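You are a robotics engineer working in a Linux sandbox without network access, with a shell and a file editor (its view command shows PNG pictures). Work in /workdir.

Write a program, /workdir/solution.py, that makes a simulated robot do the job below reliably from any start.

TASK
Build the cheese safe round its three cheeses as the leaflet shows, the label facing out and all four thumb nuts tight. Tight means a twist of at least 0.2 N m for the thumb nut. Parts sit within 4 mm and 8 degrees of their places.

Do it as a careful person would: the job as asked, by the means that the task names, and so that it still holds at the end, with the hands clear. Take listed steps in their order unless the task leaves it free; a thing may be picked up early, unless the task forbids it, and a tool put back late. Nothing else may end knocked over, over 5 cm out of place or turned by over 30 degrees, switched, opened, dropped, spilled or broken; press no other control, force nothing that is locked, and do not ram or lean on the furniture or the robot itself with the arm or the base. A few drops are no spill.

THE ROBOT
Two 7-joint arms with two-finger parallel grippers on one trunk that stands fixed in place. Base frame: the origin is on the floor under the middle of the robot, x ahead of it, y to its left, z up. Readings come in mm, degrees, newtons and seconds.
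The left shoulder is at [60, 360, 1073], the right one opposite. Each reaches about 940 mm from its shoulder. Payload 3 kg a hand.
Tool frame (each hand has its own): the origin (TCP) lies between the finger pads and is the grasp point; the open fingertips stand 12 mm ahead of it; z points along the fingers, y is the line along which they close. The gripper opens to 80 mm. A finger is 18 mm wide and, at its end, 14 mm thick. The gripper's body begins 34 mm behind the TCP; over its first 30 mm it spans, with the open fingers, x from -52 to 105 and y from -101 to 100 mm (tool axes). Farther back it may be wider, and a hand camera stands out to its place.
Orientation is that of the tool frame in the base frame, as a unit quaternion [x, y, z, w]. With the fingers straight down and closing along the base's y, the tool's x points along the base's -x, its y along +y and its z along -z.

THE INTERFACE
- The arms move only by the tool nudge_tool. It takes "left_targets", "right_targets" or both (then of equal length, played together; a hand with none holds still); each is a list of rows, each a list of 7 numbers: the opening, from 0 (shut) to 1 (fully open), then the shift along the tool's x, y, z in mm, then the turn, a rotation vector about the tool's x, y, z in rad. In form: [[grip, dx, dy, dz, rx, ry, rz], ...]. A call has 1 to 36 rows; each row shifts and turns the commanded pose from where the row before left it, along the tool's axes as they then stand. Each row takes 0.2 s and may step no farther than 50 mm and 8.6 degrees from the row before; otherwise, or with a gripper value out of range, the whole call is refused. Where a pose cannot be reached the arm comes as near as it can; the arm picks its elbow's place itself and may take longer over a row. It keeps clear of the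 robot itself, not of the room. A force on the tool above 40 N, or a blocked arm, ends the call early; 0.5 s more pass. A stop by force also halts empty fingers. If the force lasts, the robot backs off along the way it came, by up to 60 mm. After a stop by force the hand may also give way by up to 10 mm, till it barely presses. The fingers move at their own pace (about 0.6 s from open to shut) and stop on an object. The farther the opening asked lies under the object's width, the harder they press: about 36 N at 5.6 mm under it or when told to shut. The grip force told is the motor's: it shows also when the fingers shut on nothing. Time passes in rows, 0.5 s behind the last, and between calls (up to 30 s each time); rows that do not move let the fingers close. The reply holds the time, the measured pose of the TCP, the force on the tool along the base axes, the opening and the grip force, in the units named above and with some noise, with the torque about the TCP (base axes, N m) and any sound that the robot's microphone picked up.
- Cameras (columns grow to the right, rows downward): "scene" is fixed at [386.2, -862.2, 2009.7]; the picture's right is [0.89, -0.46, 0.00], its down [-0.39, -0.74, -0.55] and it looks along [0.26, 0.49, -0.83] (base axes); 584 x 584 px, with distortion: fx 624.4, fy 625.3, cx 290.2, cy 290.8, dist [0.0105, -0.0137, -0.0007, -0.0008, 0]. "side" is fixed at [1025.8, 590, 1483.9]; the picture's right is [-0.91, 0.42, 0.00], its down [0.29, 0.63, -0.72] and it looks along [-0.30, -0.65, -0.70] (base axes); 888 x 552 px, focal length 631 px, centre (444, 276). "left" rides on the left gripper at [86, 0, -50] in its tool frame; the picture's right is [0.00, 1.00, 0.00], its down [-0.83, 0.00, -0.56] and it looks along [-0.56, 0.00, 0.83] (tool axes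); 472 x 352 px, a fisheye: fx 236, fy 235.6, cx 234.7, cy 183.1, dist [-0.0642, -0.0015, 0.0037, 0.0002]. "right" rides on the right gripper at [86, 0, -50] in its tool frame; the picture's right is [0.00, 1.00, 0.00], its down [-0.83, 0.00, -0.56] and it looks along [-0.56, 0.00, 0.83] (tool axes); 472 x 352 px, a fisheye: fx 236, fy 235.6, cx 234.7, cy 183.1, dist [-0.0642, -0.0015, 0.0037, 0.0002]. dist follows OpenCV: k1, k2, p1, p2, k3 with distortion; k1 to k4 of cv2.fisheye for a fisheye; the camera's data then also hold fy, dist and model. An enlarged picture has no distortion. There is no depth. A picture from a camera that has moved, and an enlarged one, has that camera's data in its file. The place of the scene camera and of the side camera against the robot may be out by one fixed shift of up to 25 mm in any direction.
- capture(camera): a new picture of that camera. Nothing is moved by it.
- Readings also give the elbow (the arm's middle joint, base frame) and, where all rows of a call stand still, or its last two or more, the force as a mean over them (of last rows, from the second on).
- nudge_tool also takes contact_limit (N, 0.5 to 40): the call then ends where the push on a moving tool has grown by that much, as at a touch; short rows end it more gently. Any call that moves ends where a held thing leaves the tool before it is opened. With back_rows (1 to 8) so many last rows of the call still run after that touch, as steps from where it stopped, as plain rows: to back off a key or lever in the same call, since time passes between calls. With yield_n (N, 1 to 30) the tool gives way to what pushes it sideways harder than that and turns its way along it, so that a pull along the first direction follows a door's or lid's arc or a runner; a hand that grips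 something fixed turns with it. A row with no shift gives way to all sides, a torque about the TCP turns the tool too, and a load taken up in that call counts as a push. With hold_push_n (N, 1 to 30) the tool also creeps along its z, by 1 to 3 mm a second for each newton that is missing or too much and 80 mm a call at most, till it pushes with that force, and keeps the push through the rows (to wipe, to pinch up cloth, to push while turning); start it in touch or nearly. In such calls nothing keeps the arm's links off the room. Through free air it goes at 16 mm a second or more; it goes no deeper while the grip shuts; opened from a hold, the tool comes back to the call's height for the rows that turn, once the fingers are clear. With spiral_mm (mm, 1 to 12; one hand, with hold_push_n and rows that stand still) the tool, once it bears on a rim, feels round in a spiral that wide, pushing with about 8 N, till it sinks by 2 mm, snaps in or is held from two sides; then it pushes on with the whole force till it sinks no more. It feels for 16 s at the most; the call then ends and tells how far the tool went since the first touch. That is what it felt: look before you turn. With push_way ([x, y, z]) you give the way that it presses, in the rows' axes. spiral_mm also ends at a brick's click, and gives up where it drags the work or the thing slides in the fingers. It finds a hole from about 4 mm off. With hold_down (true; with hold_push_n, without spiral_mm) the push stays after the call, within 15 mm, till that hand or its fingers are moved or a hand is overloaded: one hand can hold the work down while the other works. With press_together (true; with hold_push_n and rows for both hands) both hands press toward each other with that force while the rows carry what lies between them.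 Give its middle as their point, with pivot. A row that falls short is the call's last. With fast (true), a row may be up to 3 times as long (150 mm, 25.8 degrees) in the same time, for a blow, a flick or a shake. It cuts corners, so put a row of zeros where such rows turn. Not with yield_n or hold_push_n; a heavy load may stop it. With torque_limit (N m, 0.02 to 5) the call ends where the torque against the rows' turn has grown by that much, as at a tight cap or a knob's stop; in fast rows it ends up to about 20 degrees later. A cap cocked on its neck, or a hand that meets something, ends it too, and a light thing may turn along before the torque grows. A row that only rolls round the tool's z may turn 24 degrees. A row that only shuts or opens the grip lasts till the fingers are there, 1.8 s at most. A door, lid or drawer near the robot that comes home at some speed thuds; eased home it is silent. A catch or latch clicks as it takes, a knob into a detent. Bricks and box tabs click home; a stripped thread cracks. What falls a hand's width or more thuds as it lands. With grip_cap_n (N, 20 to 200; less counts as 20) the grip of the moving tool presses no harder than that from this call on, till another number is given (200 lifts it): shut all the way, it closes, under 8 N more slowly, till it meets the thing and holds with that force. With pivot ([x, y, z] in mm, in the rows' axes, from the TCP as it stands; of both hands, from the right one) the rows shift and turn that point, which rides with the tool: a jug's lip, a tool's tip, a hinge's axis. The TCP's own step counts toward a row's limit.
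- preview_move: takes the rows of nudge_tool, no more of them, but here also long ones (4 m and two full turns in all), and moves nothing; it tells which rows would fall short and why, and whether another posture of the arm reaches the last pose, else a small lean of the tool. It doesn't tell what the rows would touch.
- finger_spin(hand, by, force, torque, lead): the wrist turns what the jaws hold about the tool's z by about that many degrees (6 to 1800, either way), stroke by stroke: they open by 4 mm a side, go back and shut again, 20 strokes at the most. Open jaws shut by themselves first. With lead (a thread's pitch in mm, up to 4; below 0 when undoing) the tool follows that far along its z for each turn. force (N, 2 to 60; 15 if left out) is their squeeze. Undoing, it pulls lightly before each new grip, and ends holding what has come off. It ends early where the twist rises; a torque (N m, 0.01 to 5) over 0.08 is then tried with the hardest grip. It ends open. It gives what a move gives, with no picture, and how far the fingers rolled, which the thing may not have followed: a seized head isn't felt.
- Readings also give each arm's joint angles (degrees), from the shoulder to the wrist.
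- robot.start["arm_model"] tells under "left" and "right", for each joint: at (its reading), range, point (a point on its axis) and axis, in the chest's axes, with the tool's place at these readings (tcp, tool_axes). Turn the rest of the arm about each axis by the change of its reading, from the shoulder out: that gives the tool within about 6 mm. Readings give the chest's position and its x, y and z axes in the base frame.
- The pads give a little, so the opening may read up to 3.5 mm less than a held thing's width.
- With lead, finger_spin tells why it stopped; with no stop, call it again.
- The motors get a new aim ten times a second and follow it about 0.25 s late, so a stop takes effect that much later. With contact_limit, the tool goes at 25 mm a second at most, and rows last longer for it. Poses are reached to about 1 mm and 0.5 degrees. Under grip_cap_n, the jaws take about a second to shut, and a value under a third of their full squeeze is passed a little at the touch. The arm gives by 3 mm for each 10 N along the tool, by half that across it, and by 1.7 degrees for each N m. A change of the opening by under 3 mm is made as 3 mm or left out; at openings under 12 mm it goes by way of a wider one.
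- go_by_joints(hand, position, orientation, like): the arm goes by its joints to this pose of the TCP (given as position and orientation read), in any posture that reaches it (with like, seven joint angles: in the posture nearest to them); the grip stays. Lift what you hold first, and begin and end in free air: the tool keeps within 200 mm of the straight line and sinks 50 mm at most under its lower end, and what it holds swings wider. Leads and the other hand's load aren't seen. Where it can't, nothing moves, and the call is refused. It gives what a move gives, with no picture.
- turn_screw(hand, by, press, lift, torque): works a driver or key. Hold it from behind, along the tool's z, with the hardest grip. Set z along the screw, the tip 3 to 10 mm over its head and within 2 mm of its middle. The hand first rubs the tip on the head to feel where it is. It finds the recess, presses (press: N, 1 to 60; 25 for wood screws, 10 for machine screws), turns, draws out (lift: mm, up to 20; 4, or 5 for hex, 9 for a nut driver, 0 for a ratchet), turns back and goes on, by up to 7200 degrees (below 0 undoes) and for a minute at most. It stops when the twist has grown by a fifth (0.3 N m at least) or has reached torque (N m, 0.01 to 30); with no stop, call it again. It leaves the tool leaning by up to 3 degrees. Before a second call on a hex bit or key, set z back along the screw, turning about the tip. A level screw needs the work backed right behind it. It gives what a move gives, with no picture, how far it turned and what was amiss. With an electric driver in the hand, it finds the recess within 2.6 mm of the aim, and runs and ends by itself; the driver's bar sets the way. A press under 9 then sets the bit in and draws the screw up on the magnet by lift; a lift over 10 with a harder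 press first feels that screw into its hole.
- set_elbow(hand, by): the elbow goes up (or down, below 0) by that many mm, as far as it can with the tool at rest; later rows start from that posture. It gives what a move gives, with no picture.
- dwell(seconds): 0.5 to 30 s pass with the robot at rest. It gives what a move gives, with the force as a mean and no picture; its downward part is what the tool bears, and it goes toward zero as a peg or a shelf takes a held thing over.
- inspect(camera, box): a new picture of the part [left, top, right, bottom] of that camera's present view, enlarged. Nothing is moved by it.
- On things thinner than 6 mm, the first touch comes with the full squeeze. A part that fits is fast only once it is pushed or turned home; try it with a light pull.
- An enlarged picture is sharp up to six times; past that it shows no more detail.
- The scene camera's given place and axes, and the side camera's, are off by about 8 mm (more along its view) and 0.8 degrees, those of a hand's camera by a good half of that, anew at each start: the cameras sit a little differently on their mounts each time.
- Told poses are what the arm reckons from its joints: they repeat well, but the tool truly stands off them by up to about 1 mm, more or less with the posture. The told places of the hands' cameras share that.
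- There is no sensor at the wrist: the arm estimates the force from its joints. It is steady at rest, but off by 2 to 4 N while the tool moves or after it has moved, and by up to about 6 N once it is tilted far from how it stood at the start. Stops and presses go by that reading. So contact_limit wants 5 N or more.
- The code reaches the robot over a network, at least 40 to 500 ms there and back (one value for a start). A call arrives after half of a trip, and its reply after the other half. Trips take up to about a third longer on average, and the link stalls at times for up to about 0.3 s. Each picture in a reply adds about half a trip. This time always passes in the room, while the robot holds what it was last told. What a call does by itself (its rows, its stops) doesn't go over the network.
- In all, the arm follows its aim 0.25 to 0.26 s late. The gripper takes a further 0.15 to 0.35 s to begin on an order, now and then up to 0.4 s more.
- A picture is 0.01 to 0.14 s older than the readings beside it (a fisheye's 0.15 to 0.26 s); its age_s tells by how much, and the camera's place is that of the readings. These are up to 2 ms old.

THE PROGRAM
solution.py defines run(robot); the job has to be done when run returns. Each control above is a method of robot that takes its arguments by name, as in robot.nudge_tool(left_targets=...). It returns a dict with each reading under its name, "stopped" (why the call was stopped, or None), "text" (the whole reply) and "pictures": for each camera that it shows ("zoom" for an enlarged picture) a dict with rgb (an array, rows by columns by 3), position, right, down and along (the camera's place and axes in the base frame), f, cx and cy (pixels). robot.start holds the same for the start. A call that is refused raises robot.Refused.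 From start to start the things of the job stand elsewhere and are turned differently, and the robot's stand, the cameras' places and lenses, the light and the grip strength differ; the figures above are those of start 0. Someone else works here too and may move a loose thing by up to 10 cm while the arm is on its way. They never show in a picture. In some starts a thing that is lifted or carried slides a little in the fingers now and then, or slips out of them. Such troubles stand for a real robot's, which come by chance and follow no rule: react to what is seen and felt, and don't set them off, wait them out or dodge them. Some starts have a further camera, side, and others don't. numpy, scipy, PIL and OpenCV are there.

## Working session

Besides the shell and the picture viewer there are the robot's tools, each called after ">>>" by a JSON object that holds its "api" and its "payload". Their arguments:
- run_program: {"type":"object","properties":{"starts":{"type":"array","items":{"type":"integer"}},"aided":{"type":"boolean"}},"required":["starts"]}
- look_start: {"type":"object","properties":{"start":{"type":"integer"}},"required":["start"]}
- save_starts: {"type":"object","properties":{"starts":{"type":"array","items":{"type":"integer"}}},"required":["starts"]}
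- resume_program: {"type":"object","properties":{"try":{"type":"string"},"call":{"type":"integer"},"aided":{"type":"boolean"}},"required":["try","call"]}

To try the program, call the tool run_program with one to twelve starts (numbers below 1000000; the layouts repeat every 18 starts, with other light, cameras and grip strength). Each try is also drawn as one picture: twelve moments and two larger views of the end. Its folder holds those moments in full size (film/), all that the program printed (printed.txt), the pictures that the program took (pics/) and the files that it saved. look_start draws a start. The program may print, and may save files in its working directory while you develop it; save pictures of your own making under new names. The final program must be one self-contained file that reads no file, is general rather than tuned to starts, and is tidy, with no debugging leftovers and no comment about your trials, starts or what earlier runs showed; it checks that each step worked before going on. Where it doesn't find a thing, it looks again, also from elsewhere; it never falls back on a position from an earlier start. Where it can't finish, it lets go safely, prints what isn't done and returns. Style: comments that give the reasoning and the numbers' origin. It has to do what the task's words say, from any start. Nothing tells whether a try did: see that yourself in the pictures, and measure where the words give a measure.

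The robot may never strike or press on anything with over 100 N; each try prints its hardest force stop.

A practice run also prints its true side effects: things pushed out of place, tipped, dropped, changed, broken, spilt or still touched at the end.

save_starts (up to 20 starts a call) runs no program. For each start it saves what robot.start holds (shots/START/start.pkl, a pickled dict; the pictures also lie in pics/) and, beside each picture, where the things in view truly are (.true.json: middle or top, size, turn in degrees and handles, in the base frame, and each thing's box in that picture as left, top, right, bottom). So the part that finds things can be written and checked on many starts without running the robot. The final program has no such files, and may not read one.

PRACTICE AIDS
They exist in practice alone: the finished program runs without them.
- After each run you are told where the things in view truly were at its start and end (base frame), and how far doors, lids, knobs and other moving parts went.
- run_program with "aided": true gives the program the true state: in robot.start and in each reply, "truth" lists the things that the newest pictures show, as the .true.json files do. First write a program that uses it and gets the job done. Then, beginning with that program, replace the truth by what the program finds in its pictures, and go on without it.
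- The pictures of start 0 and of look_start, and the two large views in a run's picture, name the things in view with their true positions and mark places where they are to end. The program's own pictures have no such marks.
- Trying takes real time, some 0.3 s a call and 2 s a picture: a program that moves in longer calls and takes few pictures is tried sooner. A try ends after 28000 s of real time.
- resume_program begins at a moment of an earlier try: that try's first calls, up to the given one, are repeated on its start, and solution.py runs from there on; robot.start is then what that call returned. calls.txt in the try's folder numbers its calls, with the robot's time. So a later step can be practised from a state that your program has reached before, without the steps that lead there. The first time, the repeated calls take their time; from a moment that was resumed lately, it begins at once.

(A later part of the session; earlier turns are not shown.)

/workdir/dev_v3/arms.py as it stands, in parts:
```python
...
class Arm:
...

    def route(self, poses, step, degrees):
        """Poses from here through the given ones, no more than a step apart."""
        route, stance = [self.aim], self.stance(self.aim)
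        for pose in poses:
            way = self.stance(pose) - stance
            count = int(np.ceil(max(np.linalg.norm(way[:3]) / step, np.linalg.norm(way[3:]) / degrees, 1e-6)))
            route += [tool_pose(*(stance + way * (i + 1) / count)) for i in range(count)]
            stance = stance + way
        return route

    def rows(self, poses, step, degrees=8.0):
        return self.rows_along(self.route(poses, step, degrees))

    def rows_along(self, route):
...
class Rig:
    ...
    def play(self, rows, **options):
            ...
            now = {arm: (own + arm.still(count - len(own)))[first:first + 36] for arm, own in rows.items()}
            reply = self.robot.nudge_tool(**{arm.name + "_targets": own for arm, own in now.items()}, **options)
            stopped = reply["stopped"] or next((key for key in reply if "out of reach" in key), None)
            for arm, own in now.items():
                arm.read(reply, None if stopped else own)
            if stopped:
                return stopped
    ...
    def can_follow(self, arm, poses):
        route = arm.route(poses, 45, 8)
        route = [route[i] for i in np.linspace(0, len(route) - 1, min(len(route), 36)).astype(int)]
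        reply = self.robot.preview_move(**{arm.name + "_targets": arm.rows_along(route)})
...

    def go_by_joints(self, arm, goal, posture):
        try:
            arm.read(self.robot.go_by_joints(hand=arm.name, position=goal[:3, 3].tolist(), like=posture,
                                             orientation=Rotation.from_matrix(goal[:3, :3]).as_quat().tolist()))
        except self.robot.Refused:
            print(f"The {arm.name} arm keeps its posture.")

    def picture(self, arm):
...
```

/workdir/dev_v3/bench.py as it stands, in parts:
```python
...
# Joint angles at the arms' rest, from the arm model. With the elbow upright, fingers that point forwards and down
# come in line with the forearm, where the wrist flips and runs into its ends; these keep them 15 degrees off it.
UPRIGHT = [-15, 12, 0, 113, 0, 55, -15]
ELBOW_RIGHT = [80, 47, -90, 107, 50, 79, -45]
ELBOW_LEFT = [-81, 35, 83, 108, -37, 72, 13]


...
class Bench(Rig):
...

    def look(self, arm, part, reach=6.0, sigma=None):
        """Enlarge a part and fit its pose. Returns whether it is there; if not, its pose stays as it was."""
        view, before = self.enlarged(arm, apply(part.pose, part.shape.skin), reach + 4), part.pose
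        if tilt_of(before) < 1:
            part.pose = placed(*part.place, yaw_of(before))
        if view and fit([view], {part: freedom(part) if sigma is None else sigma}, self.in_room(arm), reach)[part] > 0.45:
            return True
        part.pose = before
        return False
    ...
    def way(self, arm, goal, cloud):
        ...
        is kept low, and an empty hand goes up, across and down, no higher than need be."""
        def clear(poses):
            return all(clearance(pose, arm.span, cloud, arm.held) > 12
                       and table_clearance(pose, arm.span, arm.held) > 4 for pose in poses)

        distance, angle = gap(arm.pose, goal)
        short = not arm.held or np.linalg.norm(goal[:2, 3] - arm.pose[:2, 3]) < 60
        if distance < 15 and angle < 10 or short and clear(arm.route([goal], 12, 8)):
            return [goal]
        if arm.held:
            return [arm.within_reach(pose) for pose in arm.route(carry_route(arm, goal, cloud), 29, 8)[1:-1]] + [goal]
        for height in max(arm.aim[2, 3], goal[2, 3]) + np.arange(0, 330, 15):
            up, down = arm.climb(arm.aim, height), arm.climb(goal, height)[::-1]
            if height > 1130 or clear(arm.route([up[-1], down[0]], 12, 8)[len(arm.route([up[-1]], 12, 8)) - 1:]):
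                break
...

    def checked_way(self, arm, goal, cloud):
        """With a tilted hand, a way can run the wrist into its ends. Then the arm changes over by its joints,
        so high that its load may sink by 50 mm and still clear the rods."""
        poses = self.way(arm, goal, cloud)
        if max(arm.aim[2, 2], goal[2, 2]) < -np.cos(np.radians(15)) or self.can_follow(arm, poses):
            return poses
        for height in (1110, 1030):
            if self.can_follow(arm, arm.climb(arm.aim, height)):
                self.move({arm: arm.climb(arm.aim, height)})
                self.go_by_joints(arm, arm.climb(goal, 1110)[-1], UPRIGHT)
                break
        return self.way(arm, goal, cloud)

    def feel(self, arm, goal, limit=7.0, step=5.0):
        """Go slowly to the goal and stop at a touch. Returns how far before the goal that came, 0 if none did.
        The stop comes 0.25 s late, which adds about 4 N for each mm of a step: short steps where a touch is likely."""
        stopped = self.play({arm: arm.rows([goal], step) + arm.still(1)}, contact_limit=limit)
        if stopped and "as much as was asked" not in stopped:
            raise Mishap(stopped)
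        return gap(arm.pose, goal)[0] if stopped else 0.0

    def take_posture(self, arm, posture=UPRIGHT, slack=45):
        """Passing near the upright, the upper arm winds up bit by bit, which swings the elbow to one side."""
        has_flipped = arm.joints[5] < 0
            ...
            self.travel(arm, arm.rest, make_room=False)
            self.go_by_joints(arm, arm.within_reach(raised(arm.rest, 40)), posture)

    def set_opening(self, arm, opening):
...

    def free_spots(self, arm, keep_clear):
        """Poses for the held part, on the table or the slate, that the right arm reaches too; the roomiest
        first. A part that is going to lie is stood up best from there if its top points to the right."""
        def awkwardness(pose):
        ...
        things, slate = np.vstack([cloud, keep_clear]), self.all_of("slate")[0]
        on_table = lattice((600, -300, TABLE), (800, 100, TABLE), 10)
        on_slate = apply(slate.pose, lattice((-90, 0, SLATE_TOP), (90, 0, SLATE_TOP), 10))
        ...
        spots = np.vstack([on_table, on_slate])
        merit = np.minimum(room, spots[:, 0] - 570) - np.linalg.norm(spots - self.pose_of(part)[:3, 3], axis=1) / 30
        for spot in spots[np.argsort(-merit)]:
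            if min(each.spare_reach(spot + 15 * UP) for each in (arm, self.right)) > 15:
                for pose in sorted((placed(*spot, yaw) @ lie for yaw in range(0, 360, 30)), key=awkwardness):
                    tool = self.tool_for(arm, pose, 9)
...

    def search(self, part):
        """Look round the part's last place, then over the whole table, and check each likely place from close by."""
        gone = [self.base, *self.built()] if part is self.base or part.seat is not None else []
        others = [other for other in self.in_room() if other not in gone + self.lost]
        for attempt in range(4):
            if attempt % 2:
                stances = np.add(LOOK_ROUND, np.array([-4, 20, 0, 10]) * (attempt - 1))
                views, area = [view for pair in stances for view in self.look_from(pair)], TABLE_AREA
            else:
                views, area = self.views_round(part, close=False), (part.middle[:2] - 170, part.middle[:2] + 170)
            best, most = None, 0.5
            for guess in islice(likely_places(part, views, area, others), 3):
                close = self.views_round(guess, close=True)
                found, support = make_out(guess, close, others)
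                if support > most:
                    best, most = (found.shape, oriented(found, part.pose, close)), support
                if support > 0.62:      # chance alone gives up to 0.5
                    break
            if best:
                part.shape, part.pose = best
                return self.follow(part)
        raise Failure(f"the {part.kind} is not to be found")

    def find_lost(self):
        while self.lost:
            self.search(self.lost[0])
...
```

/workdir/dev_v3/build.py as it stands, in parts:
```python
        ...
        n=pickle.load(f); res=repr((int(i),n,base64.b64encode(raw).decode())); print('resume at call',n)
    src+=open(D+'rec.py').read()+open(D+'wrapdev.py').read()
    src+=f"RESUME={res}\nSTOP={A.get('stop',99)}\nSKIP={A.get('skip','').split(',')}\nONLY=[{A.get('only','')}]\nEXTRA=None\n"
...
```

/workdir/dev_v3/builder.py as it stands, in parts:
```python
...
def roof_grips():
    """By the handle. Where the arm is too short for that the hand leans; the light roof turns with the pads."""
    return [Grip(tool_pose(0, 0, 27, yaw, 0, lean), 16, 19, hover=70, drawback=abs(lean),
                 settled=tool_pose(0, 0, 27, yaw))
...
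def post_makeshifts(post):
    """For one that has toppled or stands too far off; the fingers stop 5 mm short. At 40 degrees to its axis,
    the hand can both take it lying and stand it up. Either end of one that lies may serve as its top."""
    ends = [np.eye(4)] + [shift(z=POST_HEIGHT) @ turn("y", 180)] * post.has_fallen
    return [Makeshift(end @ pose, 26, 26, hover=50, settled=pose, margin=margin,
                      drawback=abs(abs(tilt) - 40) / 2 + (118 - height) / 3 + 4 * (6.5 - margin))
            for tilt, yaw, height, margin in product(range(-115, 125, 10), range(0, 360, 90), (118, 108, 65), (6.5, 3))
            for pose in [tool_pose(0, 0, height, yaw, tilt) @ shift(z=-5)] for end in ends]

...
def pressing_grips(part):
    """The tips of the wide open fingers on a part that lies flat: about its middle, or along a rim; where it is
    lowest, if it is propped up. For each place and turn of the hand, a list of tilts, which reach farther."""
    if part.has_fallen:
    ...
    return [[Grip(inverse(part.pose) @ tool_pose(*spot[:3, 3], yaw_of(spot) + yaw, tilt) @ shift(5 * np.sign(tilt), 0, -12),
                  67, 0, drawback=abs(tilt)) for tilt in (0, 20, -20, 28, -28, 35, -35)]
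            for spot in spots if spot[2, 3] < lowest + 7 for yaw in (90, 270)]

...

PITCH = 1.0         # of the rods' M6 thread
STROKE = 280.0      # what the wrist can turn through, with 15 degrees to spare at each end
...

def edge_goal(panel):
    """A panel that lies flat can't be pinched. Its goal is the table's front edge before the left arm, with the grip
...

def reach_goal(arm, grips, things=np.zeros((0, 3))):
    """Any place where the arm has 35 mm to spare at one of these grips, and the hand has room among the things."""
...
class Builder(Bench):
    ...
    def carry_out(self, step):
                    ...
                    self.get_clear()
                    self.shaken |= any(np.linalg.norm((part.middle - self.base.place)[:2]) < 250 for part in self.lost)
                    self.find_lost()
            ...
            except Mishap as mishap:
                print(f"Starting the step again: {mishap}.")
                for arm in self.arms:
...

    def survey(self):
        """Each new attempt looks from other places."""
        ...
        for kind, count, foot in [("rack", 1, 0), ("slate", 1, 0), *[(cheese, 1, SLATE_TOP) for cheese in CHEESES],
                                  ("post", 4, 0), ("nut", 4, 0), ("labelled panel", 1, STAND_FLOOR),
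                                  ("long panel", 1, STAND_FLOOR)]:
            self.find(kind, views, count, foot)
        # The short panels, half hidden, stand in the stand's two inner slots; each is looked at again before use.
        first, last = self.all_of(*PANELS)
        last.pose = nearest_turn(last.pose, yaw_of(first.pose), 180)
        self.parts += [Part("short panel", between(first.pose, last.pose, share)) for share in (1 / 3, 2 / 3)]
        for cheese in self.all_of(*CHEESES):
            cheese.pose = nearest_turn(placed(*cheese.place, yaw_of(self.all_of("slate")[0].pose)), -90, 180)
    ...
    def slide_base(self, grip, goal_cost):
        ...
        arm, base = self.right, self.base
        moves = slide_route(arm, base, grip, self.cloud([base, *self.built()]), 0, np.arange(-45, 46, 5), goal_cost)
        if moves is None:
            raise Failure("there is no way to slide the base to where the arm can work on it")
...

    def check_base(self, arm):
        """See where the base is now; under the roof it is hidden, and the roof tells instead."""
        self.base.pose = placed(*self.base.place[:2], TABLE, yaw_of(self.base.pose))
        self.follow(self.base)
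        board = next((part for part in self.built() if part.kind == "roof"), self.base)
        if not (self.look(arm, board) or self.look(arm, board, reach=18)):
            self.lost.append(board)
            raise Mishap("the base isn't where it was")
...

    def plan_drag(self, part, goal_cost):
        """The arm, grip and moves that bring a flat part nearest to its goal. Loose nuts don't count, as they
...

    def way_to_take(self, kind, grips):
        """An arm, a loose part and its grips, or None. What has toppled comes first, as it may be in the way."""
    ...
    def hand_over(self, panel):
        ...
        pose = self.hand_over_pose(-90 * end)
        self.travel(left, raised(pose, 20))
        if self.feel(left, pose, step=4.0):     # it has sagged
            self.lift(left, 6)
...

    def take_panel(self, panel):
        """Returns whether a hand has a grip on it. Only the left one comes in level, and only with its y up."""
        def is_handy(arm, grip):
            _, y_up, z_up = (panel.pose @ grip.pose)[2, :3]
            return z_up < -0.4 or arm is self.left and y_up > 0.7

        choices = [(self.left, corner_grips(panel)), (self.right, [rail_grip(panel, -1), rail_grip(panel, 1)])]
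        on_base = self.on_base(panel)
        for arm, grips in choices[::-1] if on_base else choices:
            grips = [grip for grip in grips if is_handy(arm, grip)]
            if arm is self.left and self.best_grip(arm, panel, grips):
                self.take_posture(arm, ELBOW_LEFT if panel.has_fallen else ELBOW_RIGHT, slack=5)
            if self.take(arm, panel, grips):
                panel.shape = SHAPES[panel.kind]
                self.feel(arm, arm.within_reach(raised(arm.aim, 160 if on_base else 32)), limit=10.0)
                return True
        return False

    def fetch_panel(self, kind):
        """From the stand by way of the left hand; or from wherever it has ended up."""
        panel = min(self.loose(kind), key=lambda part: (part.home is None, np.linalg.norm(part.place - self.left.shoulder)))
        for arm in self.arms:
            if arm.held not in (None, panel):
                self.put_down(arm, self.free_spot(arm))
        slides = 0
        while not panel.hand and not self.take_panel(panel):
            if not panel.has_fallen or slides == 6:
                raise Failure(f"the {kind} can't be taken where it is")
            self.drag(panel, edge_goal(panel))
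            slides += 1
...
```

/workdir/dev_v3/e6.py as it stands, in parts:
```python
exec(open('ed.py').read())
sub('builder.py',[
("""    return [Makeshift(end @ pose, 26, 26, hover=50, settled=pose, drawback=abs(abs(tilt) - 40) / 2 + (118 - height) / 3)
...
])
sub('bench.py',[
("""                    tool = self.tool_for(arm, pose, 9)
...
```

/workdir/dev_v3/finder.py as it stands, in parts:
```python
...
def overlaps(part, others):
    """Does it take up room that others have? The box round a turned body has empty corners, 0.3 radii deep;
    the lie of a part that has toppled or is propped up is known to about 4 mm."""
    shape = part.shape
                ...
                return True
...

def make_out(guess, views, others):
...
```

```bash
cd /workdir
cat > /tmp/e1.py <<'E'
exec(open('/workdir/dev/ed.py').read())
# ---------------- arms
sub('arms.py',[
('''    def route(self, poses, step, degrees):
        """Poses from here through the given ones, no more than a step apart."""
        route, stance = [self.aim], self.stance(self.aim)
        for pose in poses:
            way = self.stance(pose) - stance
            count = int(np.ceil(max(np.linalg.norm(way[:3]) / step, np.linalg.norm(way[3:]) / degrees, 1e-6)))
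            route += [tool_pose(*(stance + way * (i + 1) / count)) for i in range(count)]
            stance = stance + way
        return route

    def rows(self, poses, step, degrees=8.0):
        return self.rows_along(self.route(poses, step, degrees))
''','''    def route(self, poses, step, degrees=8.0):
        """Poses through the given ones, no more than a step apart. With a tilted hand, yaw and lean add up."""
        route, stance = [poses[0]], self.stance(poses[0])
        for pose in poses[1:]:
            way = self.stance(pose) - stance
            angle = np.hypot(abs(way[3]) + abs(way[5]), way[4])
            count = int(np.ceil(max(np.linalg.norm(way[:3]) / step, angle / degrees, 1e-6)))
            route += [tool_pose(*(stance + way * (i + 1) / count)) for i in range(count)]
            stance = stance + way
        return route

    def rows(self, poses, step, degrees=8.0):
        return self.rows_along(self.route([self.aim, *poses], step, degrees))
'''),
('''            reply = self.robot.nudge_tool(**{arm.name + "_targets": own for arm, own in now.items()}, **options)
''','''            try:
                reply = self.robot.nudge_tool(**{arm.name + "_targets": own for arm, own in now.items()}, **options)
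            except self.robot.Refused as refusal:
                raise Mishap(f"a move was refused ({refusal})") from refusal
'''),
('''        route = arm.route(poses, 45, 8)
''','''        route = arm.route([arm.aim, *poses], 45)
'''),
('''    def go_by_joints(self, arm, goal, posture):
        try:
            arm.read(self.robot.go_by_joints(hand=arm.name, position=goal[:3, 3].tolist(), like=posture,
                                             orientation=Rotation.from_matrix(goal[:3, :3]).as_quat().tolist()))
        except self.robot.Refused:
            print(f"The {arm.name} arm keeps its posture.")
''','''    def go_by_joints(self, arm, goals, posture):
        """To the first of these poses that the robot doesn't refuse."""
        for goal in goals:
            with suppress(self.robot.Refused):
                return arm.read(self.robot.go_by_joints(
                    hand=arm.name, position=goal[:3, 3].tolist(), like=posture,
                    orientation=Rotation.from_matrix(goal[:3, :3]).as_quat().tolist()))
        print(f"The {arm.name} arm keeps its posture.")
'''),
])
# ---------------- routes
cut('routes.py','def slide_route','def least_heights','''def slide_planner(part, cloud, overhang, turns, goal_cost):
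    """A function that, given an arm and its grip on a flat part, returns the part's moves on the cheapest way to a good
    goal, each counted from where it is now; or None. goal_cost takes a function that carries a point of the part to all
    poses of the lattice, and their yaws. The part may jut out over the table's front edge. A degree counts as 2 mm."""
    start, half = part.footprint()
    (xs, ys), first = ticks_through(part.middle, np.add(TABLE_AREA[0], 40), TABLE_AREA[1])
    first += (np.abs(turns).argmin(),)
    x, y, yaws = np.meshgrid(xs, ys, yaw_of(start) + turns, indexing="ij")
    cos, sin = np.cos(np.radians(yaws)), np.sin(np.radians(yaws))

    def carried(point):
        u, v, w = apply(inverse(start) @ part.pose, point)
        return np.stack([x + cos * u - sin * v, y + sin * u + cos * v, np.full(x.shape, TABLE + w)], -1)

    def room_for(points, pose, above, area):
        room = room_map(cloud[cloud[:, 2] > above], area)
        return np.min([room(carried(point)) for point in apply(pose, points)], 0)

    outline = np.vstack([along_edges(rectangle(*half, 0), 12)[0], lattice((*-half, 0), (*half, 0), 300)])
    own_room = room_for(outline, inverse(part.pose) @ start, 0, np.subtract(TABLE_AREA, [(overhang, 0), (0, 0)]))
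    # It may have come to rest against something, so for its first 30 mm it may brush along that.
    leaving = np.hypot(x - start[0, 3], y - start[1, 3]) + 2 * np.abs(turns) < 31
    own_room, goal_costs = np.where(leaving, own_room.clip(3.1), own_room), goal_cost(carried, yaws)

    def plan(arm, grip):
        tool, span = part.pose @ grip.pose, grip.opening / 2 + 14
        fingers = lattice((-9, -span, 0), (9, span, 0), 200)
        body = np.vstack([lattice((-35, -104, -34), (35, 104, -34), 35), lattice((-52, 0, -40), (110, 0, -40), 27),
                          lattice((0, -104, -150), (0, 104, -150), 35)])
        room = np.min([own_room, room_for(fingers, grip.pose, tool[2, 3] - 15, TABLE_AREA),
                       room_for(body, grip.pose, apply(tool, body)[:, 2].min() - 6, ROOM) - 14], 0)
        places = carried(grip.pose[:3, 3])
        pointing = carried(apply(grip.pose, UP)) - places
        twist = arm.easy_yaw(tool[:3, 3]) + arm.twist(tool) + turns - arm.easy_yaw(places)
        in_reach = (arm.spare_reach(places, pointing) > 6) & (arm.bend(places, pointing) > 0) & (np.abs(twist) < 145)
        toll = np.where(in_reach & (room > 3), 1 + 150 / room.clip(3) ** 2, np.inf)
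        toll[first] = 1
        route = cheapest_route(np.stack([x, y, 2 * yaws], -1), toll, first, np.where(room > 6, goal_costs, np.inf))
        return None if route is None else [placed(*node[:2], TABLE, node[2] / 2) @ inverse(start) for node in route]

    return plan


''')
sub('routes.py',[
('''def room_map(things, area):''','''def is_clear(arm, poses, cloud):
    return all(clearance(pose, arm.span, cloud, arm.held) > 12 and table_clearance(pose, arm.span, arm.held) > 4
               for pose in arm.route(poses, 12))


def room_map(things, area):'''),
])
# ---------------- finder
sub('finder.py',[
('''    the lie of a part that has toppled or is propped up is known to about 4 mm."""''',
 '''    the lie of a part that has toppled or is propped up is known to about 4 mm. The base is solid only under its recess."""'''),
('''            points = apply(inverse(part.pose) @ other.pose, points)
''','''            solid = points[points[:, 2] < FLOOR - 2] if other.kind == "base" else points
            points = apply(inverse(part.pose) @ other.pose, solid)
'''),
('def make_out(guess, views, others):','def make_out(guess, views, others, cargo):'),
('''A loose fit finds edges more easily, so it has to be better by a margin."""''',
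 '''A loose fit finds edges more easily, so it has to be better by a margin.
    The cargo is what is built on the part and hides some of it."""'''),
('''            support = fit(views, {part: sigma}, others, 8 if shape.is_round else 14, FROM_AFAR)[part]
''','''            hiding = others + [Part(each.kind, part.pose @ each.seat) for each in cargo]
            support = fit(views, {part: sigma}, hiding, 8 if shape.is_round else 14, FROM_AFAR)[part]
'''),
('def likely_places(part, views, area, others):','def likely_places(part, views, area, others, cargo):'),
('make_out(guess, best_views(guess, views), others)','make_out(guess, best_views(guess, views), others, cargo)'),
])
cut('finder.py','def oriented',None,'''def oriented(found, last, views):
    """The outline doesn't tell a part's front, so it counts as having turned as little as can be since its
    last pose. A panel that lies has its foot at the blunter corners, a post at the end nearer to where that was."""
    if found.shape is not TOPPLED.get(found.kind):
        return nearest_turn(found.pose, yaw_of(last), found.shape.period)
    ends = found.pose, found.pose @ shift(z=found.shape.high[2]) @ turn("y", 180)
    if found.kind in PANELS:
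        return max(ends, key=lambda end: bluntness(views, Part(found.kind, end)))
    return min(ends, key=lambda end: gap(end, last)[0])
''')
# ---------------- bench
sub('bench.py',[
('''ELBOW_RIGHT = [80, 47, -90, 107, 50, 79, -45]
ELBOW_LEFT = [-81, 35, 83, 108, -37, 72, 13]
''','''ELBOW_RIGHT = [80, 47, -90, 107, 50, 79, -45]
'''),
('''where the wrist flips and runs into its ends; these keep them 15 degrees off it.''',
 '''where the wrist flips and runs into its ends; with the elbow to the right they stay 15 degrees off it.'''),
('''    def look(self, arm, part, reach=6.0, sigma=None):
        """Enlarge a part and fit its pose. Returns whether it is there; if not, its pose stays as it was."""
        view, before = self.enlarged(arm, apply(part.pose, part.shape.skin), reach + 4), part.pose
        if tilt_of(before) < 1:
            part.pose = placed(*part.place, yaw_of(before))
        if view and fit([view], {part: freedom(part) if sigma is None else sigma}, self.in_room(arm), reach)[part] > 0.45:
            return True
''','''    def look(self, arm, part, sigma=None, least=0.45):
        """Enlarge a part and fit its pose. Returns whether it is there; if not, its pose stays as it was."""
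        view, before = self.enlarged(arm, apply(part.pose, part.shape.skin), 10), part.pose
        if tilt_of(before) < 1:
            part.pose = placed(*part.place, yaw_of(before))
        if view and fit([view], {part: freedom(part) if sigma is None else sigma}, self.in_room(arm))[part] > least:
            return True
'''),
('''        def clear(poses):
            return all(clearance(pose, arm.span, cloud, arm.held) > 12
                       and table_clearance(pose, arm.span, arm.held) > 4 for pose in poses)

''',''),
('short and clear(arm.route([goal], 12, 8)):','short and is_clear(arm, [arm.aim, goal], cloud):'),
('''            return [arm.within_reach(pose) for pose in arm.route(carry_route(arm, goal, cloud), 29, 8)[1:-1]] + [goal]
''','''            route = arm.route([arm.aim, *carry_route(arm, goal, cloud)], 29)
            return [arm.within_reach(pose) for pose in route[1:-1]] + [goal]
'''),
('clear(arm.route([up[-1], down[0]], 12, 8)[len(arm.route([up[-1]], 12, 8)) - 1:]):','is_clear(arm, [up[-1], down[0]], cloud):'),
('''            self.go_by_joints(arm, arm.within_reach(raised(arm.rest, 40)), posture)
''','''            self.go_by_joints(arm, [arm.within_reach(raised(arm.rest, height)) for height in (40, 70, 10)], posture)
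'''),
])
cut('bench.py','    def checked_way','    def feel','''    def checked_way(self, arm, goal, cloud):
        """With a tilted hand, a way can run the wrist into its ends. Then the fingers turn down half way; or the
        arm changes over by its joints, so high that its load may sink by 50 mm and still clear the rods."""
        poses = self.way(arm, goal, cloud)
        if max(arm.aim[2, 2], goal[2, 2]) < -np.cos(np.radians(15)) or self.can_follow(arm, poses):
            return poses
        for height, twist in product((960, 1060), (0, 60, -60)):
            up, down = arm.climb(arm.aim, height), arm.climb(goal, height)[::-1]
            place = (up[-1] + down[0])[:3, 3] / 2
            half_way = arm.within_reach(tool_pose(*place, arm.easy_yaw(place) + twist), 20)
            if is_clear(arm, [up[-1], half_way, down[0]], cloud) and self.can_follow(arm, [*up, half_way, *down]):
                return [*up, half_way, *down]
        for height in (1110, 1030):
            if self.can_follow(arm, arm.climb(arm.aim, height)):
                self.move({arm: arm.climb(arm.aim, height)})
                self.go_by_joints(arm, [arm.climb(goal, over)[-1] for over in (1110, 1080, 1140)], UPRIGHT)
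                break
        poses = self.way(arm, goal, cloud)
        if not self.can_follow(arm, poses):
            raise Mishap(f"the {arm.name} arm finds no way")
        return poses

''')
sub('bench.py',[
('''    def free_spots(self, arm, keep_clear):
        """Poses for the held part, on the table or the slate, that the right arm reaches too; the roomiest
        first. A part that is going to lie is stood up best from there if its top points to the right."""''',
'''    def free_spots(self, arm, keep_clear):
        """Poses for the held part, on the table or the slate, the roomiest first. The right arm reaches them too, unless
        the part only has to keep clear of something. One that is going to lie is stood up best with its top to the right."""'''),
('lattice((600, -300, TABLE), (800, 100, TABLE), 10)','lattice((600, -300, TABLE), (800, 300, TABLE), 10)'),
('''        merit = np.minimum(room, spots[:, 0] - 570) - np.linalg.norm(spots - self.pose_of(part)[:3, 3], axis=1) / 30
        for spot in spots[np.argsort(-merit)]:
            if min(each.spare_reach(spot + 15 * UP) for each in (arm, self.right)) > 15:
''','''        too_far = self.right.spare_reach(spots + 15 * UP) < 15
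        merit = (np.minimum(room, spots[:, 0] - 570) - 20 * too_far
                 - np.linalg.norm(spots - self.pose_of(part)[:3, 3], axis=1) / 30)
        for spot, is_too_far in zip(spots[np.argsort(-merit)], too_far[np.argsort(-merit)]):
            if arm.spare_reach(spot + 15 * UP) > 15 and (len(keep_clear) or not is_too_far):
'''),
])
cut('bench.py','    def search','    def find_lost','''    def search(self, part):
        """Look round the part's last place, then over the whole table, and check each likely place from close by.
        Chance alone gives a support of up to 0.5, so a find under 0.62 is taken only if there is no better one."""
        gone = [self.base, *self.built()] if part is self.base or part.seat is not None else []
        others = [other for other in self.in_room() if other not in gone + self.lost]
        cargo, best, most = self.built() if part is self.base else [], None, 0.5
        for attempt in range(4):
            if attempt % 2:
                stances = np.add(LOOK_ROUND, np.array([-4, 20, 0, 10]) * (attempt - 1))
                views, area = [view for pair in stances for view in self.look_from(pair)], TABLE_AREA
            else:
                views, area = self.views_round(part, close=False), (part.middle[:2] - 170, part.middle[:2] + 170)
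            for guess in islice(likely_places(part, views, area, others, cargo), 3):
                close = self.views_round(guess, close=True)
                found, support = make_out(guess, close, others, cargo)
                if support > most:
                    best, most = (found.shape, oriented(found, part.pose, close)), support
                if support > 0.62:
                    break
            if most > 0.62 or best and attempt:
                part.shape, part.pose = best
                return self.follow(part)
        raise Failure(f"the {part.kind} is not to be found")

''')
# ---------------- builder
sub('builder.py',[
('''    """By the handle. Where the arm is too short for that the hand leans; the light roof turns with the pads."""
    return [Grip(tool_pose(0, 0, 27, yaw, 0, lean), 16, 19, hover=70, drawback=abs(lean),''',
'''    """By the handle. Where the arm is too short for that the hand leans, and
    the pads stay a little wider until the roof is lifted and turns with them."""
    return [Grip(tool_pose(0, 0, 27, yaw, 0, lean), 16 + abs(lean) / 5, 19, hover=70, drawback=abs(lean),'''),
('''the hand can both take it lying and stand it up. Either end of one that lies may serve as its top."""
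    ends = [np.eye(4)] + [shift(z=POST_HEIGHT) @ turn("y", 180)] * post.has_fallen
''','''the hand can both take it lying and stand it up. Its two ends are alike, so at need its foot serves as its top."""
    ends = [(np.eye(4), 0)] + [(shift(z=POST_HEIGHT) @ turn("y", 180), 25)] * post.has_fallen
'''),
('drawback=abs(abs(tilt) - 40) / 2 + (118 - height) / 3 + 4 * (6.5 - margin))','drawback=abs(abs(tilt) - 40) / 2 + (118 - height) / 3 + 4 * (6.5 - margin) + flip)'),
('shift(z=-5)] for end in ends]','shift(z=-5)] for end, flip in ends]'),
('''about its middle, or along a rim; where it is
    lowest, if it is propped up.''','''about its middle, or along a rim; best where it is
    lowest, if it is propped up.'''),
('''                  67, 0, drawback=abs(tilt)) for tilt in (0, 20, -20, 28, -28, 35, -35)]
            for spot in spots if spot[2, 3] < lowest + 7 for yaw in (90, 270)]''',
'''                  67, 0, drawback=abs(tilt) + spot[2, 3] - lowest) for tilt in (0, 20, -20, 28, -28, 35, -35)]
            for spot in spots for yaw in (90, 270)]'''),
('''PITCH = 1.0 ''','''# By way of these stances the left wrist stays bent on its way to a level grip, and back from it; from the arm model.
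TO_LEVEL, FROM_LEVEL = (640, 250, 940, 180, 0, -90), (670, 70, 960, 180, 10, 20)

PITCH = 1.0 '''),
('''                    self.shaken |= any(''','''                    if attempt % 3 == 0 and self.built():     # what goes wrong again and again may be the base's place
                        self.lost.append(self.top_board())
                    self.shaken |= any('''),
('''                                  ("post", 4, 0), ("nut", 4, 0), ("labelled panel", 1, STAND_FLOOR),
                                  ("long panel", 1, STAND_FLOOR)]:
            self.find(kind, views, count, foot)
        # The short panels, half hidden, stand in the stand's two inner slots; each is looked at again before use.
        first, last = self.all_of(*PANELS)
        last.pose = nearest_turn(last.pose, yaw_of(first.pose), 180)
        self.parts += [Part("short panel", between(first.pose, last.pose, share)) for share in (1 / 3, 2 / 3)]
''','''                                  ("post", 4, 0), ("nut", 4, 0), ("labelled panel", 1, STAND_FLOOR)]:
            self.find(kind, views, count, foot)
        self.find_plain_panels(views)
'''),
('''    def survey(self):''','''    def find_plain_panels(self, views):
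        """The stand has four slots 52 mm apart. The labelled panel is in the one at one end, the other long one at the
        other. The short ones between them are half hidden; each is looked at again before it is taken."""
        first = self.all_of("labelled panel")[0]
        guesses = [Part("long panel", first.pose @ shift(y=3 * 52 * side)) for side in (-1, 1)]
        supports = [fit(best_views(guess, views), {guess: STANDING}, self.parts)[guess] for guess in guesses]
        if max(supports) < 0.4:
            raise Mishap("the long panel is not to be seen")
        last = guesses[np.argmax(supports)]
        self.parts += [last] + [Part("short panel", between(first.pose, last.pose, share)) for share in (1 / 3, 2 / 3)]

    def survey(self):'''),
('''        moves = slide_route(arm, base, grip, self.cloud([base, *self.built()]), 0, np.arange(-45, 46, 5), goal_cost)
''','''        moves = slide_planner(base, self.cloud([base, *self.built()]), 0, np.arange(-45, 46, 5), goal_cost)(arm, grip)
'''),
('''    def check_base(self, arm):
        """See where the base is now; under the roof it is hidden, and the roof tells instead."""
''','''    def top_board(self):
        """The base; once that is hidden under the roof, the roof, which tells as well where it is."""
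        return next((part for part in self.built() if part.kind == "roof"), self.base)

    def check_base(self, arm):
        """See where the base is now. Its many parallel edges give even a wrong fit a support of 0.5."""
'''),
('''        board = next((part for part in self.built() if part.kind == "roof"), self.base)
        if not (self.look(arm, board) or self.look(arm, board, reach=18)):
''','''        board = self.top_board()
        if not self.look(arm, board, least=0.6):
'''),
('''        self.travel(left, raised(pose, 20))
''','''        if left.aim[2, 1] > 0.7:
            self.travel(left, tool_pose(*FROM_LEVEL))
        self.travel(left, raised(pose, 20))
'''),
('self.drag(panel, edge_goal(panel))','self.drag(panel, edge_goal(panel, self.surroundings(panel)[1]))'),
('slides == 6','slides == 8'),
])
cut('builder.py','def edge_goal','def reach_goal','''def edge_goal(panel, props):
    """A panel that lies flat can't be pinched. Its goal is the table's front edge before the left arm, with the grip
    at a top corner 35 mm out in the air. If it lies on something, it first has to get 18 mm clear of that."""
    grip = min(corner_grips(panel), key=lambda grip: grip.drawback - (panel.pose @ grip.pose)[2, 1])
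    fingers = (panel.pose @ grip.pose)[:3, 2]
    heading = np.degrees(np.arctan2(fingers[1], fingers[0])) - yaw_of(panel.pose)
    face = lattice((-panel.shape.high[0], 0, 0), (panel.shape.high[0], 0, PANEL_HEIGHT), 20)
    if not len(props) and abs(panel.pose[2, 1]) < np.cos(np.radians(6)):    # something unseen is under its higher half
        props = apply(panel.pose, face[apply(panel.pose, face)[:, 2] > panel.middle[2]])
    room = room_map(props, ROOM)

    def to_edge(carried, yaws):
        x, y, _ = np.moveaxis(carried(grip.pose[:3, 3]), -1, 0)
        misses = np.abs(x - TABLE_AREA[0][0] + 35) - 6, np.abs(y - 65) - 85, np.abs(wrap(yaws + heading - 17)) - 15
        return 20 * np.clip(misses, 0, None).sum(0)

    def off_props(carried, yaws):
        return 100 * (18 - np.min([room(carried(point)) for point in face], 0)).clip(0) + to_edge(carried, yaws) / 50

    return off_props if len(props) else to_edge


''')
cut('builder.py','    def plan_drag','    def way_to_take','''    def surroundings(self, part):
        """Points of what is in a flat part's way, and of what it lies on. Loose nuts aren't in the way, as they can be moved."""
        (level, half), top = part.footprint(), apply(part.pose, part.shape.hull)[:, 2].max()
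        obstacles, props = [np.zeros((0, 3))], [np.zeros((0, 3))]
        for other in self.in_room():
            points = apply(other.pose, other.shape.skin)
            outside = (np.abs(apply(inverse(level), points)[:, :2]) - half).max(1)
            is_low = points[:, 2] < top + 3
            bears = is_low & (other is not part) & (outside[is_low] < -3).any()
            props.append(points[bears])
            if other not in self.loose("nut"):
                obstacles.append(points[(outside > 8) & ~bears])
        return np.vstack(obstacles), np.vstack(props)

    def plan_drag(self, part, goal_cost):
        """The arm, grip and moves that bring a flat part nearest to its goal."""
        overhang, turns = (75, np.arange(-180, 181, 10)) if part.kind in PANELS else (0, np.arange(-30, 31, 10))
        plan, best, least = slide_planner(part, self.surroundings(part)[0], overhang, turns, goal_cost), None, np.inf
        for grips, arm in product(pressing_grips(part), self.arms):
            grip = self.best_grip(arm, part, handy(arm, part, grips))
            moves = grip and plan(arm, grip)
            if moves and len(moves) > 1:
                end = moves[-1] @ part.pose
                cost = (goal_cost(partial(apply, end), yaw_of(end)) + 10 * (len(moves) + grip.drawback)
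                        + 300 * arm.misses_at(raised(part.pose @ grip.pose, 30)))
                if cost < least:
                    best, least = (arm, grip, moves), cost
        if best is None:
            raise Failure(f"the {part.kind} can be neither taken nor slid where it is")
        return best

    def drag(self, part, goal_cost):
        """The pads grip wood better than the table does, so a flat part follows fingertips that press on it."""
        arm, grip, moves = self.plan_drag(part, goal_cost)
        swept = np.vstack([apply(move @ part.pose, lattice(part.shape.low, part.shape.high, 12)) for move in moves])
        for nut in self.loose("nut"):
            for mover in self.right, self.left:
                if room_map(swept, ROOM)(nut.place) < 30 and self.take(mover, nut, nut_grips()):
                    self.lift(mover, 15)
                    self.put_down(mover, self.free_spot(mover, swept))
                    break
        tool = part.pose @ grip.pose
        self.take_posture(arm)
        self.travel(arm, arm.within_reach(raised(tool, 30)), grip.opening)
        self.lost.append(part)
        if not self.feel(arm, raised(tool, 3), step=4.0):
            self.feel(arm, raised(tool, -14), step=1.0)
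        hold = inverse(arm.pose) @ part.pose
        self.play({arm: arm.rows([move @ arm.aim for move in moves], 15, 5)},
                  hold_push_n=15 if part is self.base else 12, push_way=(-arm.aim[2, :3]).tolist())
        part.pose = arm.pose @ hold
        self.play({arm: arm.rows([arm.within_reach(raised(arm.aim, 40))], 20)})
        self.get_clear()
        self.find_lost()

''')
cut('builder.py','    def take_panel','    def fetch_panel','''    def take_panel(self, panel):
        """Returns whether a hand has a grip on it. Only the left one comes in level, with its y up and as for edge_goal."""
        def is_handy(arm, grip):
            tool = panel.pose @ grip.pose
            return tool[2, 2] < -0.4 or (arm is self.left and tool[2, 1] > 0.7
                                         and 80 < yaw_of(tool) < 135 and -60 < tool[1, 3] < 190)

        choices = [(self.left, corner_grips(panel)), (self.right, [rail_grip(panel, -1), rail_grip(panel, 1)])]
        on_base = self.on_base(panel)
        for arm, grips in choices[::-1] if on_base else choices:
            grips = [grip for grip in grips if is_handy(arm, grip)]
            if arm is self.left and (grip := self.best_grip(arm, panel, grips)):
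                if (panel.pose @ grip.pose)[2, 1] > 0.7:
                    self.travel(arm, arm.rest)
                    self.take_posture(arm, slack=10)
                    self.travel(arm, tool_pose(*TO_LEVEL))
                else:
                    self.take_posture(arm, ELBOW_RIGHT, slack=5)
            if self.take(arm, panel, grips):
                panel.shape = SHAPES[panel.kind]
                self.feel(arm, arm.within_reach(raised(arm.aim, 160 if on_base else 32)), limit=10.0)
                return True
        return False

''')
sub('wrapdev.py',[('def make_out(guess,views,others):','def make_out(guess,views,others,cargo):'),('_mo0(guess,views,others)','_mo0(guess,views,others,cargo)')])
E
python3 /tmp/e1.py && python3 dev/build.py && grep -n "route(" dev/{arms,routes,bench,builder}.py | grep -v "def " ; cd dev; time python3 rs.py 017_start29 018_start47 017_start28 018_start38 016_start20 018_start46
```

```text
dev/arms.py:122:        return self.rows_along(self.route([self.aim, *poses], step, degrees))
dev/arms.py:173:        route = arm.route([arm.aim, *poses], 45)
dev/routes.py:28:               for pose in arm.route(poses, 12))
dev/routes.py:108:        route = cheapest_route(np.stack([x, y, 2 * yaws], -1), toll, first, np.where(room > 6, goal_costs, np.inf))
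dev/routes.py:154:    route = cheapest_route(np.concatenate([places, 8.0 * stage[..., None]], -1), toll, (*first, 0), goal_cost)
dev/bench.py:95:            route = arm.route([arm.aim, *carry_route(arm, goal, cloud)], 29)
017_start29 23 11s [('long panel', array([57.1,  0.7])), ('short panel', array([19. ,  0.2])), ('short panel', array([38.1,  0.5])), ('stand', array([57.1,  0.7])), ('stand', array([19. ,  0.2])), ('stand', array([24.5,  0.8]))]
018_start47 23 12s [('long panel', array([58.3,  0.5])), ('short panel', array([19.4,  0.2])), ('short panel', array([38.9,  0.3])), ('stand', array([58.3,  0.5])), ('stand', array([19.4,  0.2])), ('stand', array([24.8,  0.6]))]
017_start28 23 11s []
018_start38 23 12s []
016_start20 23 12s []
018_start46 23 12s []
real	1m11.005s
user	1m59.464s
sys	0m2.204s
```

```bash
cd /workdir; time bash dev/fakeall.sh 0 clear drop=panel p=0.02 >/dev/null; bash dev/fsum.sh 4 3
```

```text
Still running in the background as job /tmp/bash_jobs.1000/570724555d8d (pid 18844).
```

```bash
cd /workdir; ls -la /tmp/f?.txt /tmp/f1?.txt; ps aux | grep fake.py | head; bash dev/fsum.sh 4 3
```

```text
-rw-r--r-- 1 agent agent 2346 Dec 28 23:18 /tmp/f0.txt
-rw-r--r-- 1 agent agent 1936 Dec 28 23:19 /tmp/f1.txt
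-rw-r--r-- 1 agent agent 3019 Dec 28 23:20 /tmp/f10.txt
-rw-r--r-- 1 agent agent 1755 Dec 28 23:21 /tmp/f11.txt
-rw-r--r-- 1 agent agent 4019 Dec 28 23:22 /tmp/f12.txt
-rw-r--r-- 1 agent agent 4309 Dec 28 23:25 /tmp/f13.txt
-rw-r--r-- 1 agent agent 1756 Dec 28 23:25 /tmp/f14.txt
-rw-r--r-- 1 agent agent 2350 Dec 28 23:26 /tmp/f15.txt
-rw-r--r-- 1 agent agent    0 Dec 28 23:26 /tmp/f16.txt
-rw-r--r-- 1 agent agent  819 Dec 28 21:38 /tmp/f17.txt
-rw-r--r-- 1 agent agent 1890 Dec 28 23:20 /tmp/f2.txt
-rw-r--r-- 1 agent agent 2996 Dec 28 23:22 /tmp/f3.txt
-rw-r--r-- 1 agent agent 2549 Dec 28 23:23 /tmp/f4.txt
-rw-r--r-- 1 agent agent 2367 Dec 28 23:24 /tmp/f5.txt
-rw-r--r-- 1 agent agent 2535 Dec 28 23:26 /tmp/f6.txt
-rw-r--r-- 1 agent agent 2232 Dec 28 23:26 /tmp/f7.txt
-rw-r--r-- 1 agent agent    0 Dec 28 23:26 /tmp/f8.txt
-rw-r--r-- 1 agent agent 2700 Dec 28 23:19 /tmp/f9.txt
agent    18920  0.0  0.0   4320  2628 ?        S    23:27   0:00 grep fake.py
== 0 FAILED short panel Failure('the short panel can be neither taken nor slid where it is') sim 705 cpu 42 | short [747 -6 743.] yaw -41 tilt 90;short [587 54 743.] yaw 139 tilt 90;short [682 137 743.] yaw -161 tilt 90;short [592 137 743.] yaw 139 tilt 90;
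== 1 FAILED short panel Failure('the short panel can be neither taken nor slid where it is') sim 627 cpu 30 | long [ 759 -109 743.] yaw -52 tilt 90;long [609 71 743.] yaw -42 tilt 90;short [619 248 743.] yaw -12 tilt 90;short [589 178 743.] yaw -22 tilt 90;
== 2 sim 1540 cpu 80 | long [ 823 -235 743.] yaw -67 tilt 90;long [603 65 743.] yaw -27 tilt 90;long [752 -90 743.] yaw -78 tilt 90;long [612 60 743.] yaw 152 tilt 90;
== 3 FAILED short panel Failure('the short panel can be neither taken nor slid where it is') sim 834 cpu 71 | short [695 244 743.] yaw 7 tilt 90;short [585 134 743.] yaw 137 tilt 90;short [663 220 743.] yaw 171 tilt 90;short [583 180 743.] yaw 161 tilt 90;
!! preview short left
!! close right short panel -5.4 25.0 [ 680. -180.  886.  270.   -0.   -0.] base
== 4 FAILED long panel Failure('the long panel can be neither taken nor slid where it is') sim 741 cpu 74 | long [697 179 743.] yaw 45 tilt 90;long [607 169 743.] yaw -15 tilt 90;long [ 901 -412 743.] yaw -112 tilt 90;long [611 68 743.] yaw 148 tilt 90;
== 5 FAILED long panel Failure('it went wrong eight times') sim 814 cpu 85 | long [810 -90 743.] yaw -103 tilt 90;long [610 80 743.] yaw 157 tilt 90;long [756 7 743.] yaw 124 tilt 90;long [606 67 743.] yaw 154 tilt 90;
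== 6 FAILED labelled panel Failure('it went wrong eight times') sim 1056 cpu 76 | short [652 236 743.] yaw 14 tilt 90;short [582 186 743.] yaw -16 tilt 90;labelled [ 778 -233 743.] yaw -54 tilt 90;labelled [598 37 743.] yaw 166 tilt 90;
== 7 FAILED labelled panel Failure('the labelled panel can be neither taken nor slid where it is') sim 883 cpu 46 | long [657 362 743.] yaw -14 tilt 90;long [607 142 743.] yaw 146 tilt 90;labelled [ 757 -200 743.] yaw -102 tilt 90;labelled [607 50 743.] yaw 148 tilt 90;
== 8 |
== 9 sim 1454 cpu 65 | long [738 341 743.] yaw 11 tilt 90;long [608 171 743.] yaw 161 tilt 90;long [ 793 -172 743.] yaw 52 tilt 90;long [603 8 743.] yaw 162 tilt 90;
!! close left None 2.2 25.0 [640. 250. 980. 180.  -0. -90.] labelled panel
!! close left None 2.2 25.0 [640. 250. 940. 180.  -0. -90.] labelled panel
!! close left None 2.2 25.0 [640. 250. 970. 180.  -0. -90.] labelled panel
== 10 FAILED labelled panel Failure('the labelled panel can be neither taken nor slid where it is') sim 1115 cpu 93 | short [816 -45 743.] yaw -112 tilt 90;short [586 45 743.] yaw 148 tilt 90;short [715 43 743.] yaw 155 tilt 90;short [585 33 743.] yaw -35 tilt 90;
== 11 FAILED short panel Failure('the short panel can be neither taken nor slid where it is') sim 550 cpu 25 | long [634 196 743.] yaw -122 tilt 90;long [604 46 743.] yaw 158 tilt 90;short [ 855 -432 743.] yaw -149 tilt 90;
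== 12 FAILED short panel Failure('the short panel can be neither taken nor slid where it is') sim 918 cpu 63 | short [806 -64 743.] yaw -79 tilt 90;short [626 26 743.] yaw 171 tilt 90;short [586 26 743.] yaw 161 tilt 90;short [624 45 743.] yaw 167 tilt 90;
!! close right None 2.3 23.0 [655.  75. 775. 330.  -0.   0.] labelled panel
!! close right nut 2.3 15.0 [655.  75. 770. 330.  -0.   0.] labelled panel
!! joints right wrist [11, 46, 15, 112, -11, 5, -19] [633, -44, 751, 231, -20, 0] 
== 13 FAILED labelled panel Failure('it went wrong eight times') sim 1702 cpu 176 | long [ 831 -313 743.] yaw -93 tilt 90;long [601 17 743.] yaw 167 tilt 90;short [ 758 -183 743.] yaw -105 tilt 90;short [588 17 743.] yaw -35 tilt 90;
== 14 FAILED short panel Failure('the short panel can be neither taken nor slid where it is') sim 551 cpu 15 | short [785 -97 743.] yaw 53 tilt 90;short [585 23 743.] yaw 143 tilt 90;short [ 867 -386 743.] yaw 45 tilt 90;
== 15 sim 1458 cpu 72 | long [702 355 743.] yaw -2 tilt 90;long [602 185 743.] yaw -12 tilt 90;short [685 266 743.] yaw -53 tilt 90;short [585 186 743.] yaw -13 tilt 90;
== 16 |
== 17 sim 1065 cpu 15 |
```

```bash
cd /workdir; cat /tmp/why.py; for s in 0 1 3 4 5 6 7 10 12; do echo "== $s"; grep -E "^  search|Starting|!!" /tmp/f$s.txt | sed 's/Starting the step again//' | cut -c1-110 | tail -9; done
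```

```text
exec(open('/workdir/dev/load.py').read())
from collections import Counter
class U(_Up):
    def find_class(s,m,n): return globals()[n] if m=='sol' else super().find_class(m,n)
def why(b,arm,part,grips):
    c=Counter(); cloud=b.cloud([part]); bestroom=(-99,)
    for g in grips:
        tool=part.pose@g.pose
        if tool[2,2]>=-.3: c['notabove']+=1; continue
        if not arm.reaches(tool): c['reach']+=1; continue
        if arm.want_of_bend(tool)>=20: c['bend']+=1; continue
        if clearance(g.pose,g.opening,part.shape.skin)<=1: c['own']+=1; continue
        if table_clearance(tool,g.opening)<=1: c['table']+=1; continue
        room=min(clearance(tool@shift(z=-k),g.opening,cloud) for k in np.linspace(g.hover,0,3))
        if room<=1.5:
            c['room:'+min(b.in_room(),key=lambda p:99 if p is part else clearance(tool,g.opening,apply(p.pose,p.shape.skin))).kind]+=1
            if room>bestroom[0]: bestroom=(round(room,1),arm.stance(tool).round())
            continue
        c['ok']+=1
    return dict(c),bestroom
for S in map(int,sys.argv[1:]):
    b=U(open(f'/tmp/fake_start{S}/end.pkl','rb')).load()
    print('==',S,'base',P_(b.base.pose))
    for part in b.parts:
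        if part.seat is None and part.has_fallen and not part.hand:
            print(part.kind,part.middle.round(),'up',part.pose[:3,2].round(2),'z row',part.pose[2,:3].round(2))
            for arm in b.arms: print('  ',arm.name,why(b,arm,part,makeshift_grips(part)))
== 0
: the held thing left the tool.
  search short panel [640. 171. 743.] yaw 143 tilt 90 t 571
  search base [ 671. -450.  848.] yaw -93 tilt 0 t 571
  search short panel [590. 151. 743.] yaw 143 tilt 90 t 585
: the held thing left the tool.
  search short panel [609.  98. 743.] yaw 130 tilt 90 t 608
  search short panel [589.  98. 743.] yaw -20 tilt 90 t 648
: the held thing left the tool.
  search short panel [ 608. -514.  743.] yaw -162 tilt 90 t 701
== 1
0 look round 0; 1 clear the roof out of the way 22; 2 bring the base within reach 0; 3 rack 25; 4 slide the ba
  search long panel [ 759. -109.  743.] yaw -52 tilt 90 t 361
  search long panel [609.  71. 743.] yaw -42 tilt 90 t 457
12 long panel 199; : the held thing left the tool.
  search short panel [619. 248. 743.] yaw -12 tilt 90 t 556
  search short panel [589. 178. 743.] yaw -22 tilt 90 t 572
: the held thing left the tool.
  search short panel [ 938. -513.  743.] yaw -82 tilt 90 t 623
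== 3
  search short panel [590.  30. 743.] yaw 149 tilt 90 t 722
: the held thing left the tool.
  search short panel [653.  44. 743.] yaw 169 tilt 90 t 749
  search base [ 739. -375.  848.] yaw -95 tilt 0 t 749
  search short panel [583.  64. 743.] yaw -41 tilt 90 t 770
  !! close right None 1.5 25.0 [ 655. -245.  940.  205.    0.    0.] base
  !! close right short panel -5.4 25.0 [ 680. -180.  886.  270.   -0.   -0.] base
: the held thing left the tool.
  search short panel [ 755. -295.  743.] yaw -142 tilt 90 t 827
== 4
: the held thing left the tool.
  search long panel [705.  82. 743.] yaw 134 tilt 90 t 607
  search long panel [605.  82. 743.] yaw -16 tilt 90 t 630
: the held thing left the tool.
  search long panel [747.  46. 743.] yaw -68 tilt 90 t 661
  search long panel [607.  76. 743.] yaw -38 tilt 90 t 684
: the held thing left the tool.
  search long panel [ 721. -482.  743.] yaw -122 tilt 90 t 736
  search base [ 669. -446.  848.] yaw -90 tilt 0 t 736
== 5
  search long panel [605.  83. 743.] yaw -15 tilt 90 t 671
: the held thing left the tool.
  search long panel [782.   3. 743.] yaw -72 tilt 90 t 702
  search base [ 672. -437.  848.] yaw -93 tilt 0 t 702
  search long panel [602.  83. 743.] yaw 158 tilt 90 t 727
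: the held thing left the tool.
  search long panel [676.  46. 743.] yaw 142 tilt 90 t 758
  search long panel [606.  96. 743.] yaw -18 tilt 90 t 784
: the held thing left the tool.
== 6
: the held thing left the tool.
  search labelled panel [629.  54. 743.] yaw -29 tilt 90 t 919
: the held thing left the tool.
  search labelled panel [606.  54. 743.] yaw -37 tilt 90 t 943
  search base [ 674. -451.  848.] yaw -92 tilt 0 t 943
: the held thing left the tool.
  search labelled panel [684.  39. 743.] yaw -59 tilt 90 t 976
  search labelled panel [604.  59. 743.] yaw -39 tilt 90 t 991
: the held thing left the tool.
== 7
12 long panel 163; 13 short panel 70; 14 short panel 63; : the held thing left the tool.
  search labelled panel [ 757. -200.  743.] yaw -102 tilt 90 t 657
  search labelled panel [607.  50. 743.] yaw 148 tilt 90 t 759
: the held thing left the tool.
  search labelled panel [602.  11. 743.] yaw -174 tilt 90 t 784
  search labelled panel [602.  71. 743.] yaw -44 tilt 90 t 823
: the held thing left the tool.
  search labelled panel [ 882. -531.  743.] yaw -76 tilt 90 t 877
  search base [ 671. -446.  848.] yaw -91 tilt 0 t 877
== 10
: the held thing left the tool.
  search labelled panel [653.  55. 743.] yaw -174 tilt 90 t 928
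  search labelled panel [603.  55. 743.] yaw 166 tilt 90 t 946
: the held thing left the tool.
  search labelled panel [ 860. -348.  743.] yaw -4 tilt 90 t 999
  search labelled panel [620. 102. 743.] yaw 136 tilt 90 t 1053
: the held thing left the tool.
  search labelled panel [ 687. -413.  743.] yaw -92 tilt 90 t 1110
  search base [ 670. -442.  848.] yaw -88 tilt 0 t 1110
== 12
  !! close left None -11.0 25.0 [640. 250. 970. 180.  -0. -90.] labelled panel
: the held thing left the tool.
  search short panel [ 821. -134.  743.] yaw 68 tilt 90 t 770
  search short panel [581.  26. 743.] yaw -12 tilt 90 t 814
  !! close left None -1.0 25.0 [640. 250. 980. 180.  -0. -90.] labelled panel
  !! close left None -23.5 25.0 [640. 250. 940. 180.  -0. -90.] labelled panel
  !! close left None -11.0 25.0 [640. 250. 970. 180.  -0. -90.] labelled panel
13 short panel 449; : the held thing left the tool.
  search short panel [970. 245. 743.] yaw 16 tilt 90 t 913
```

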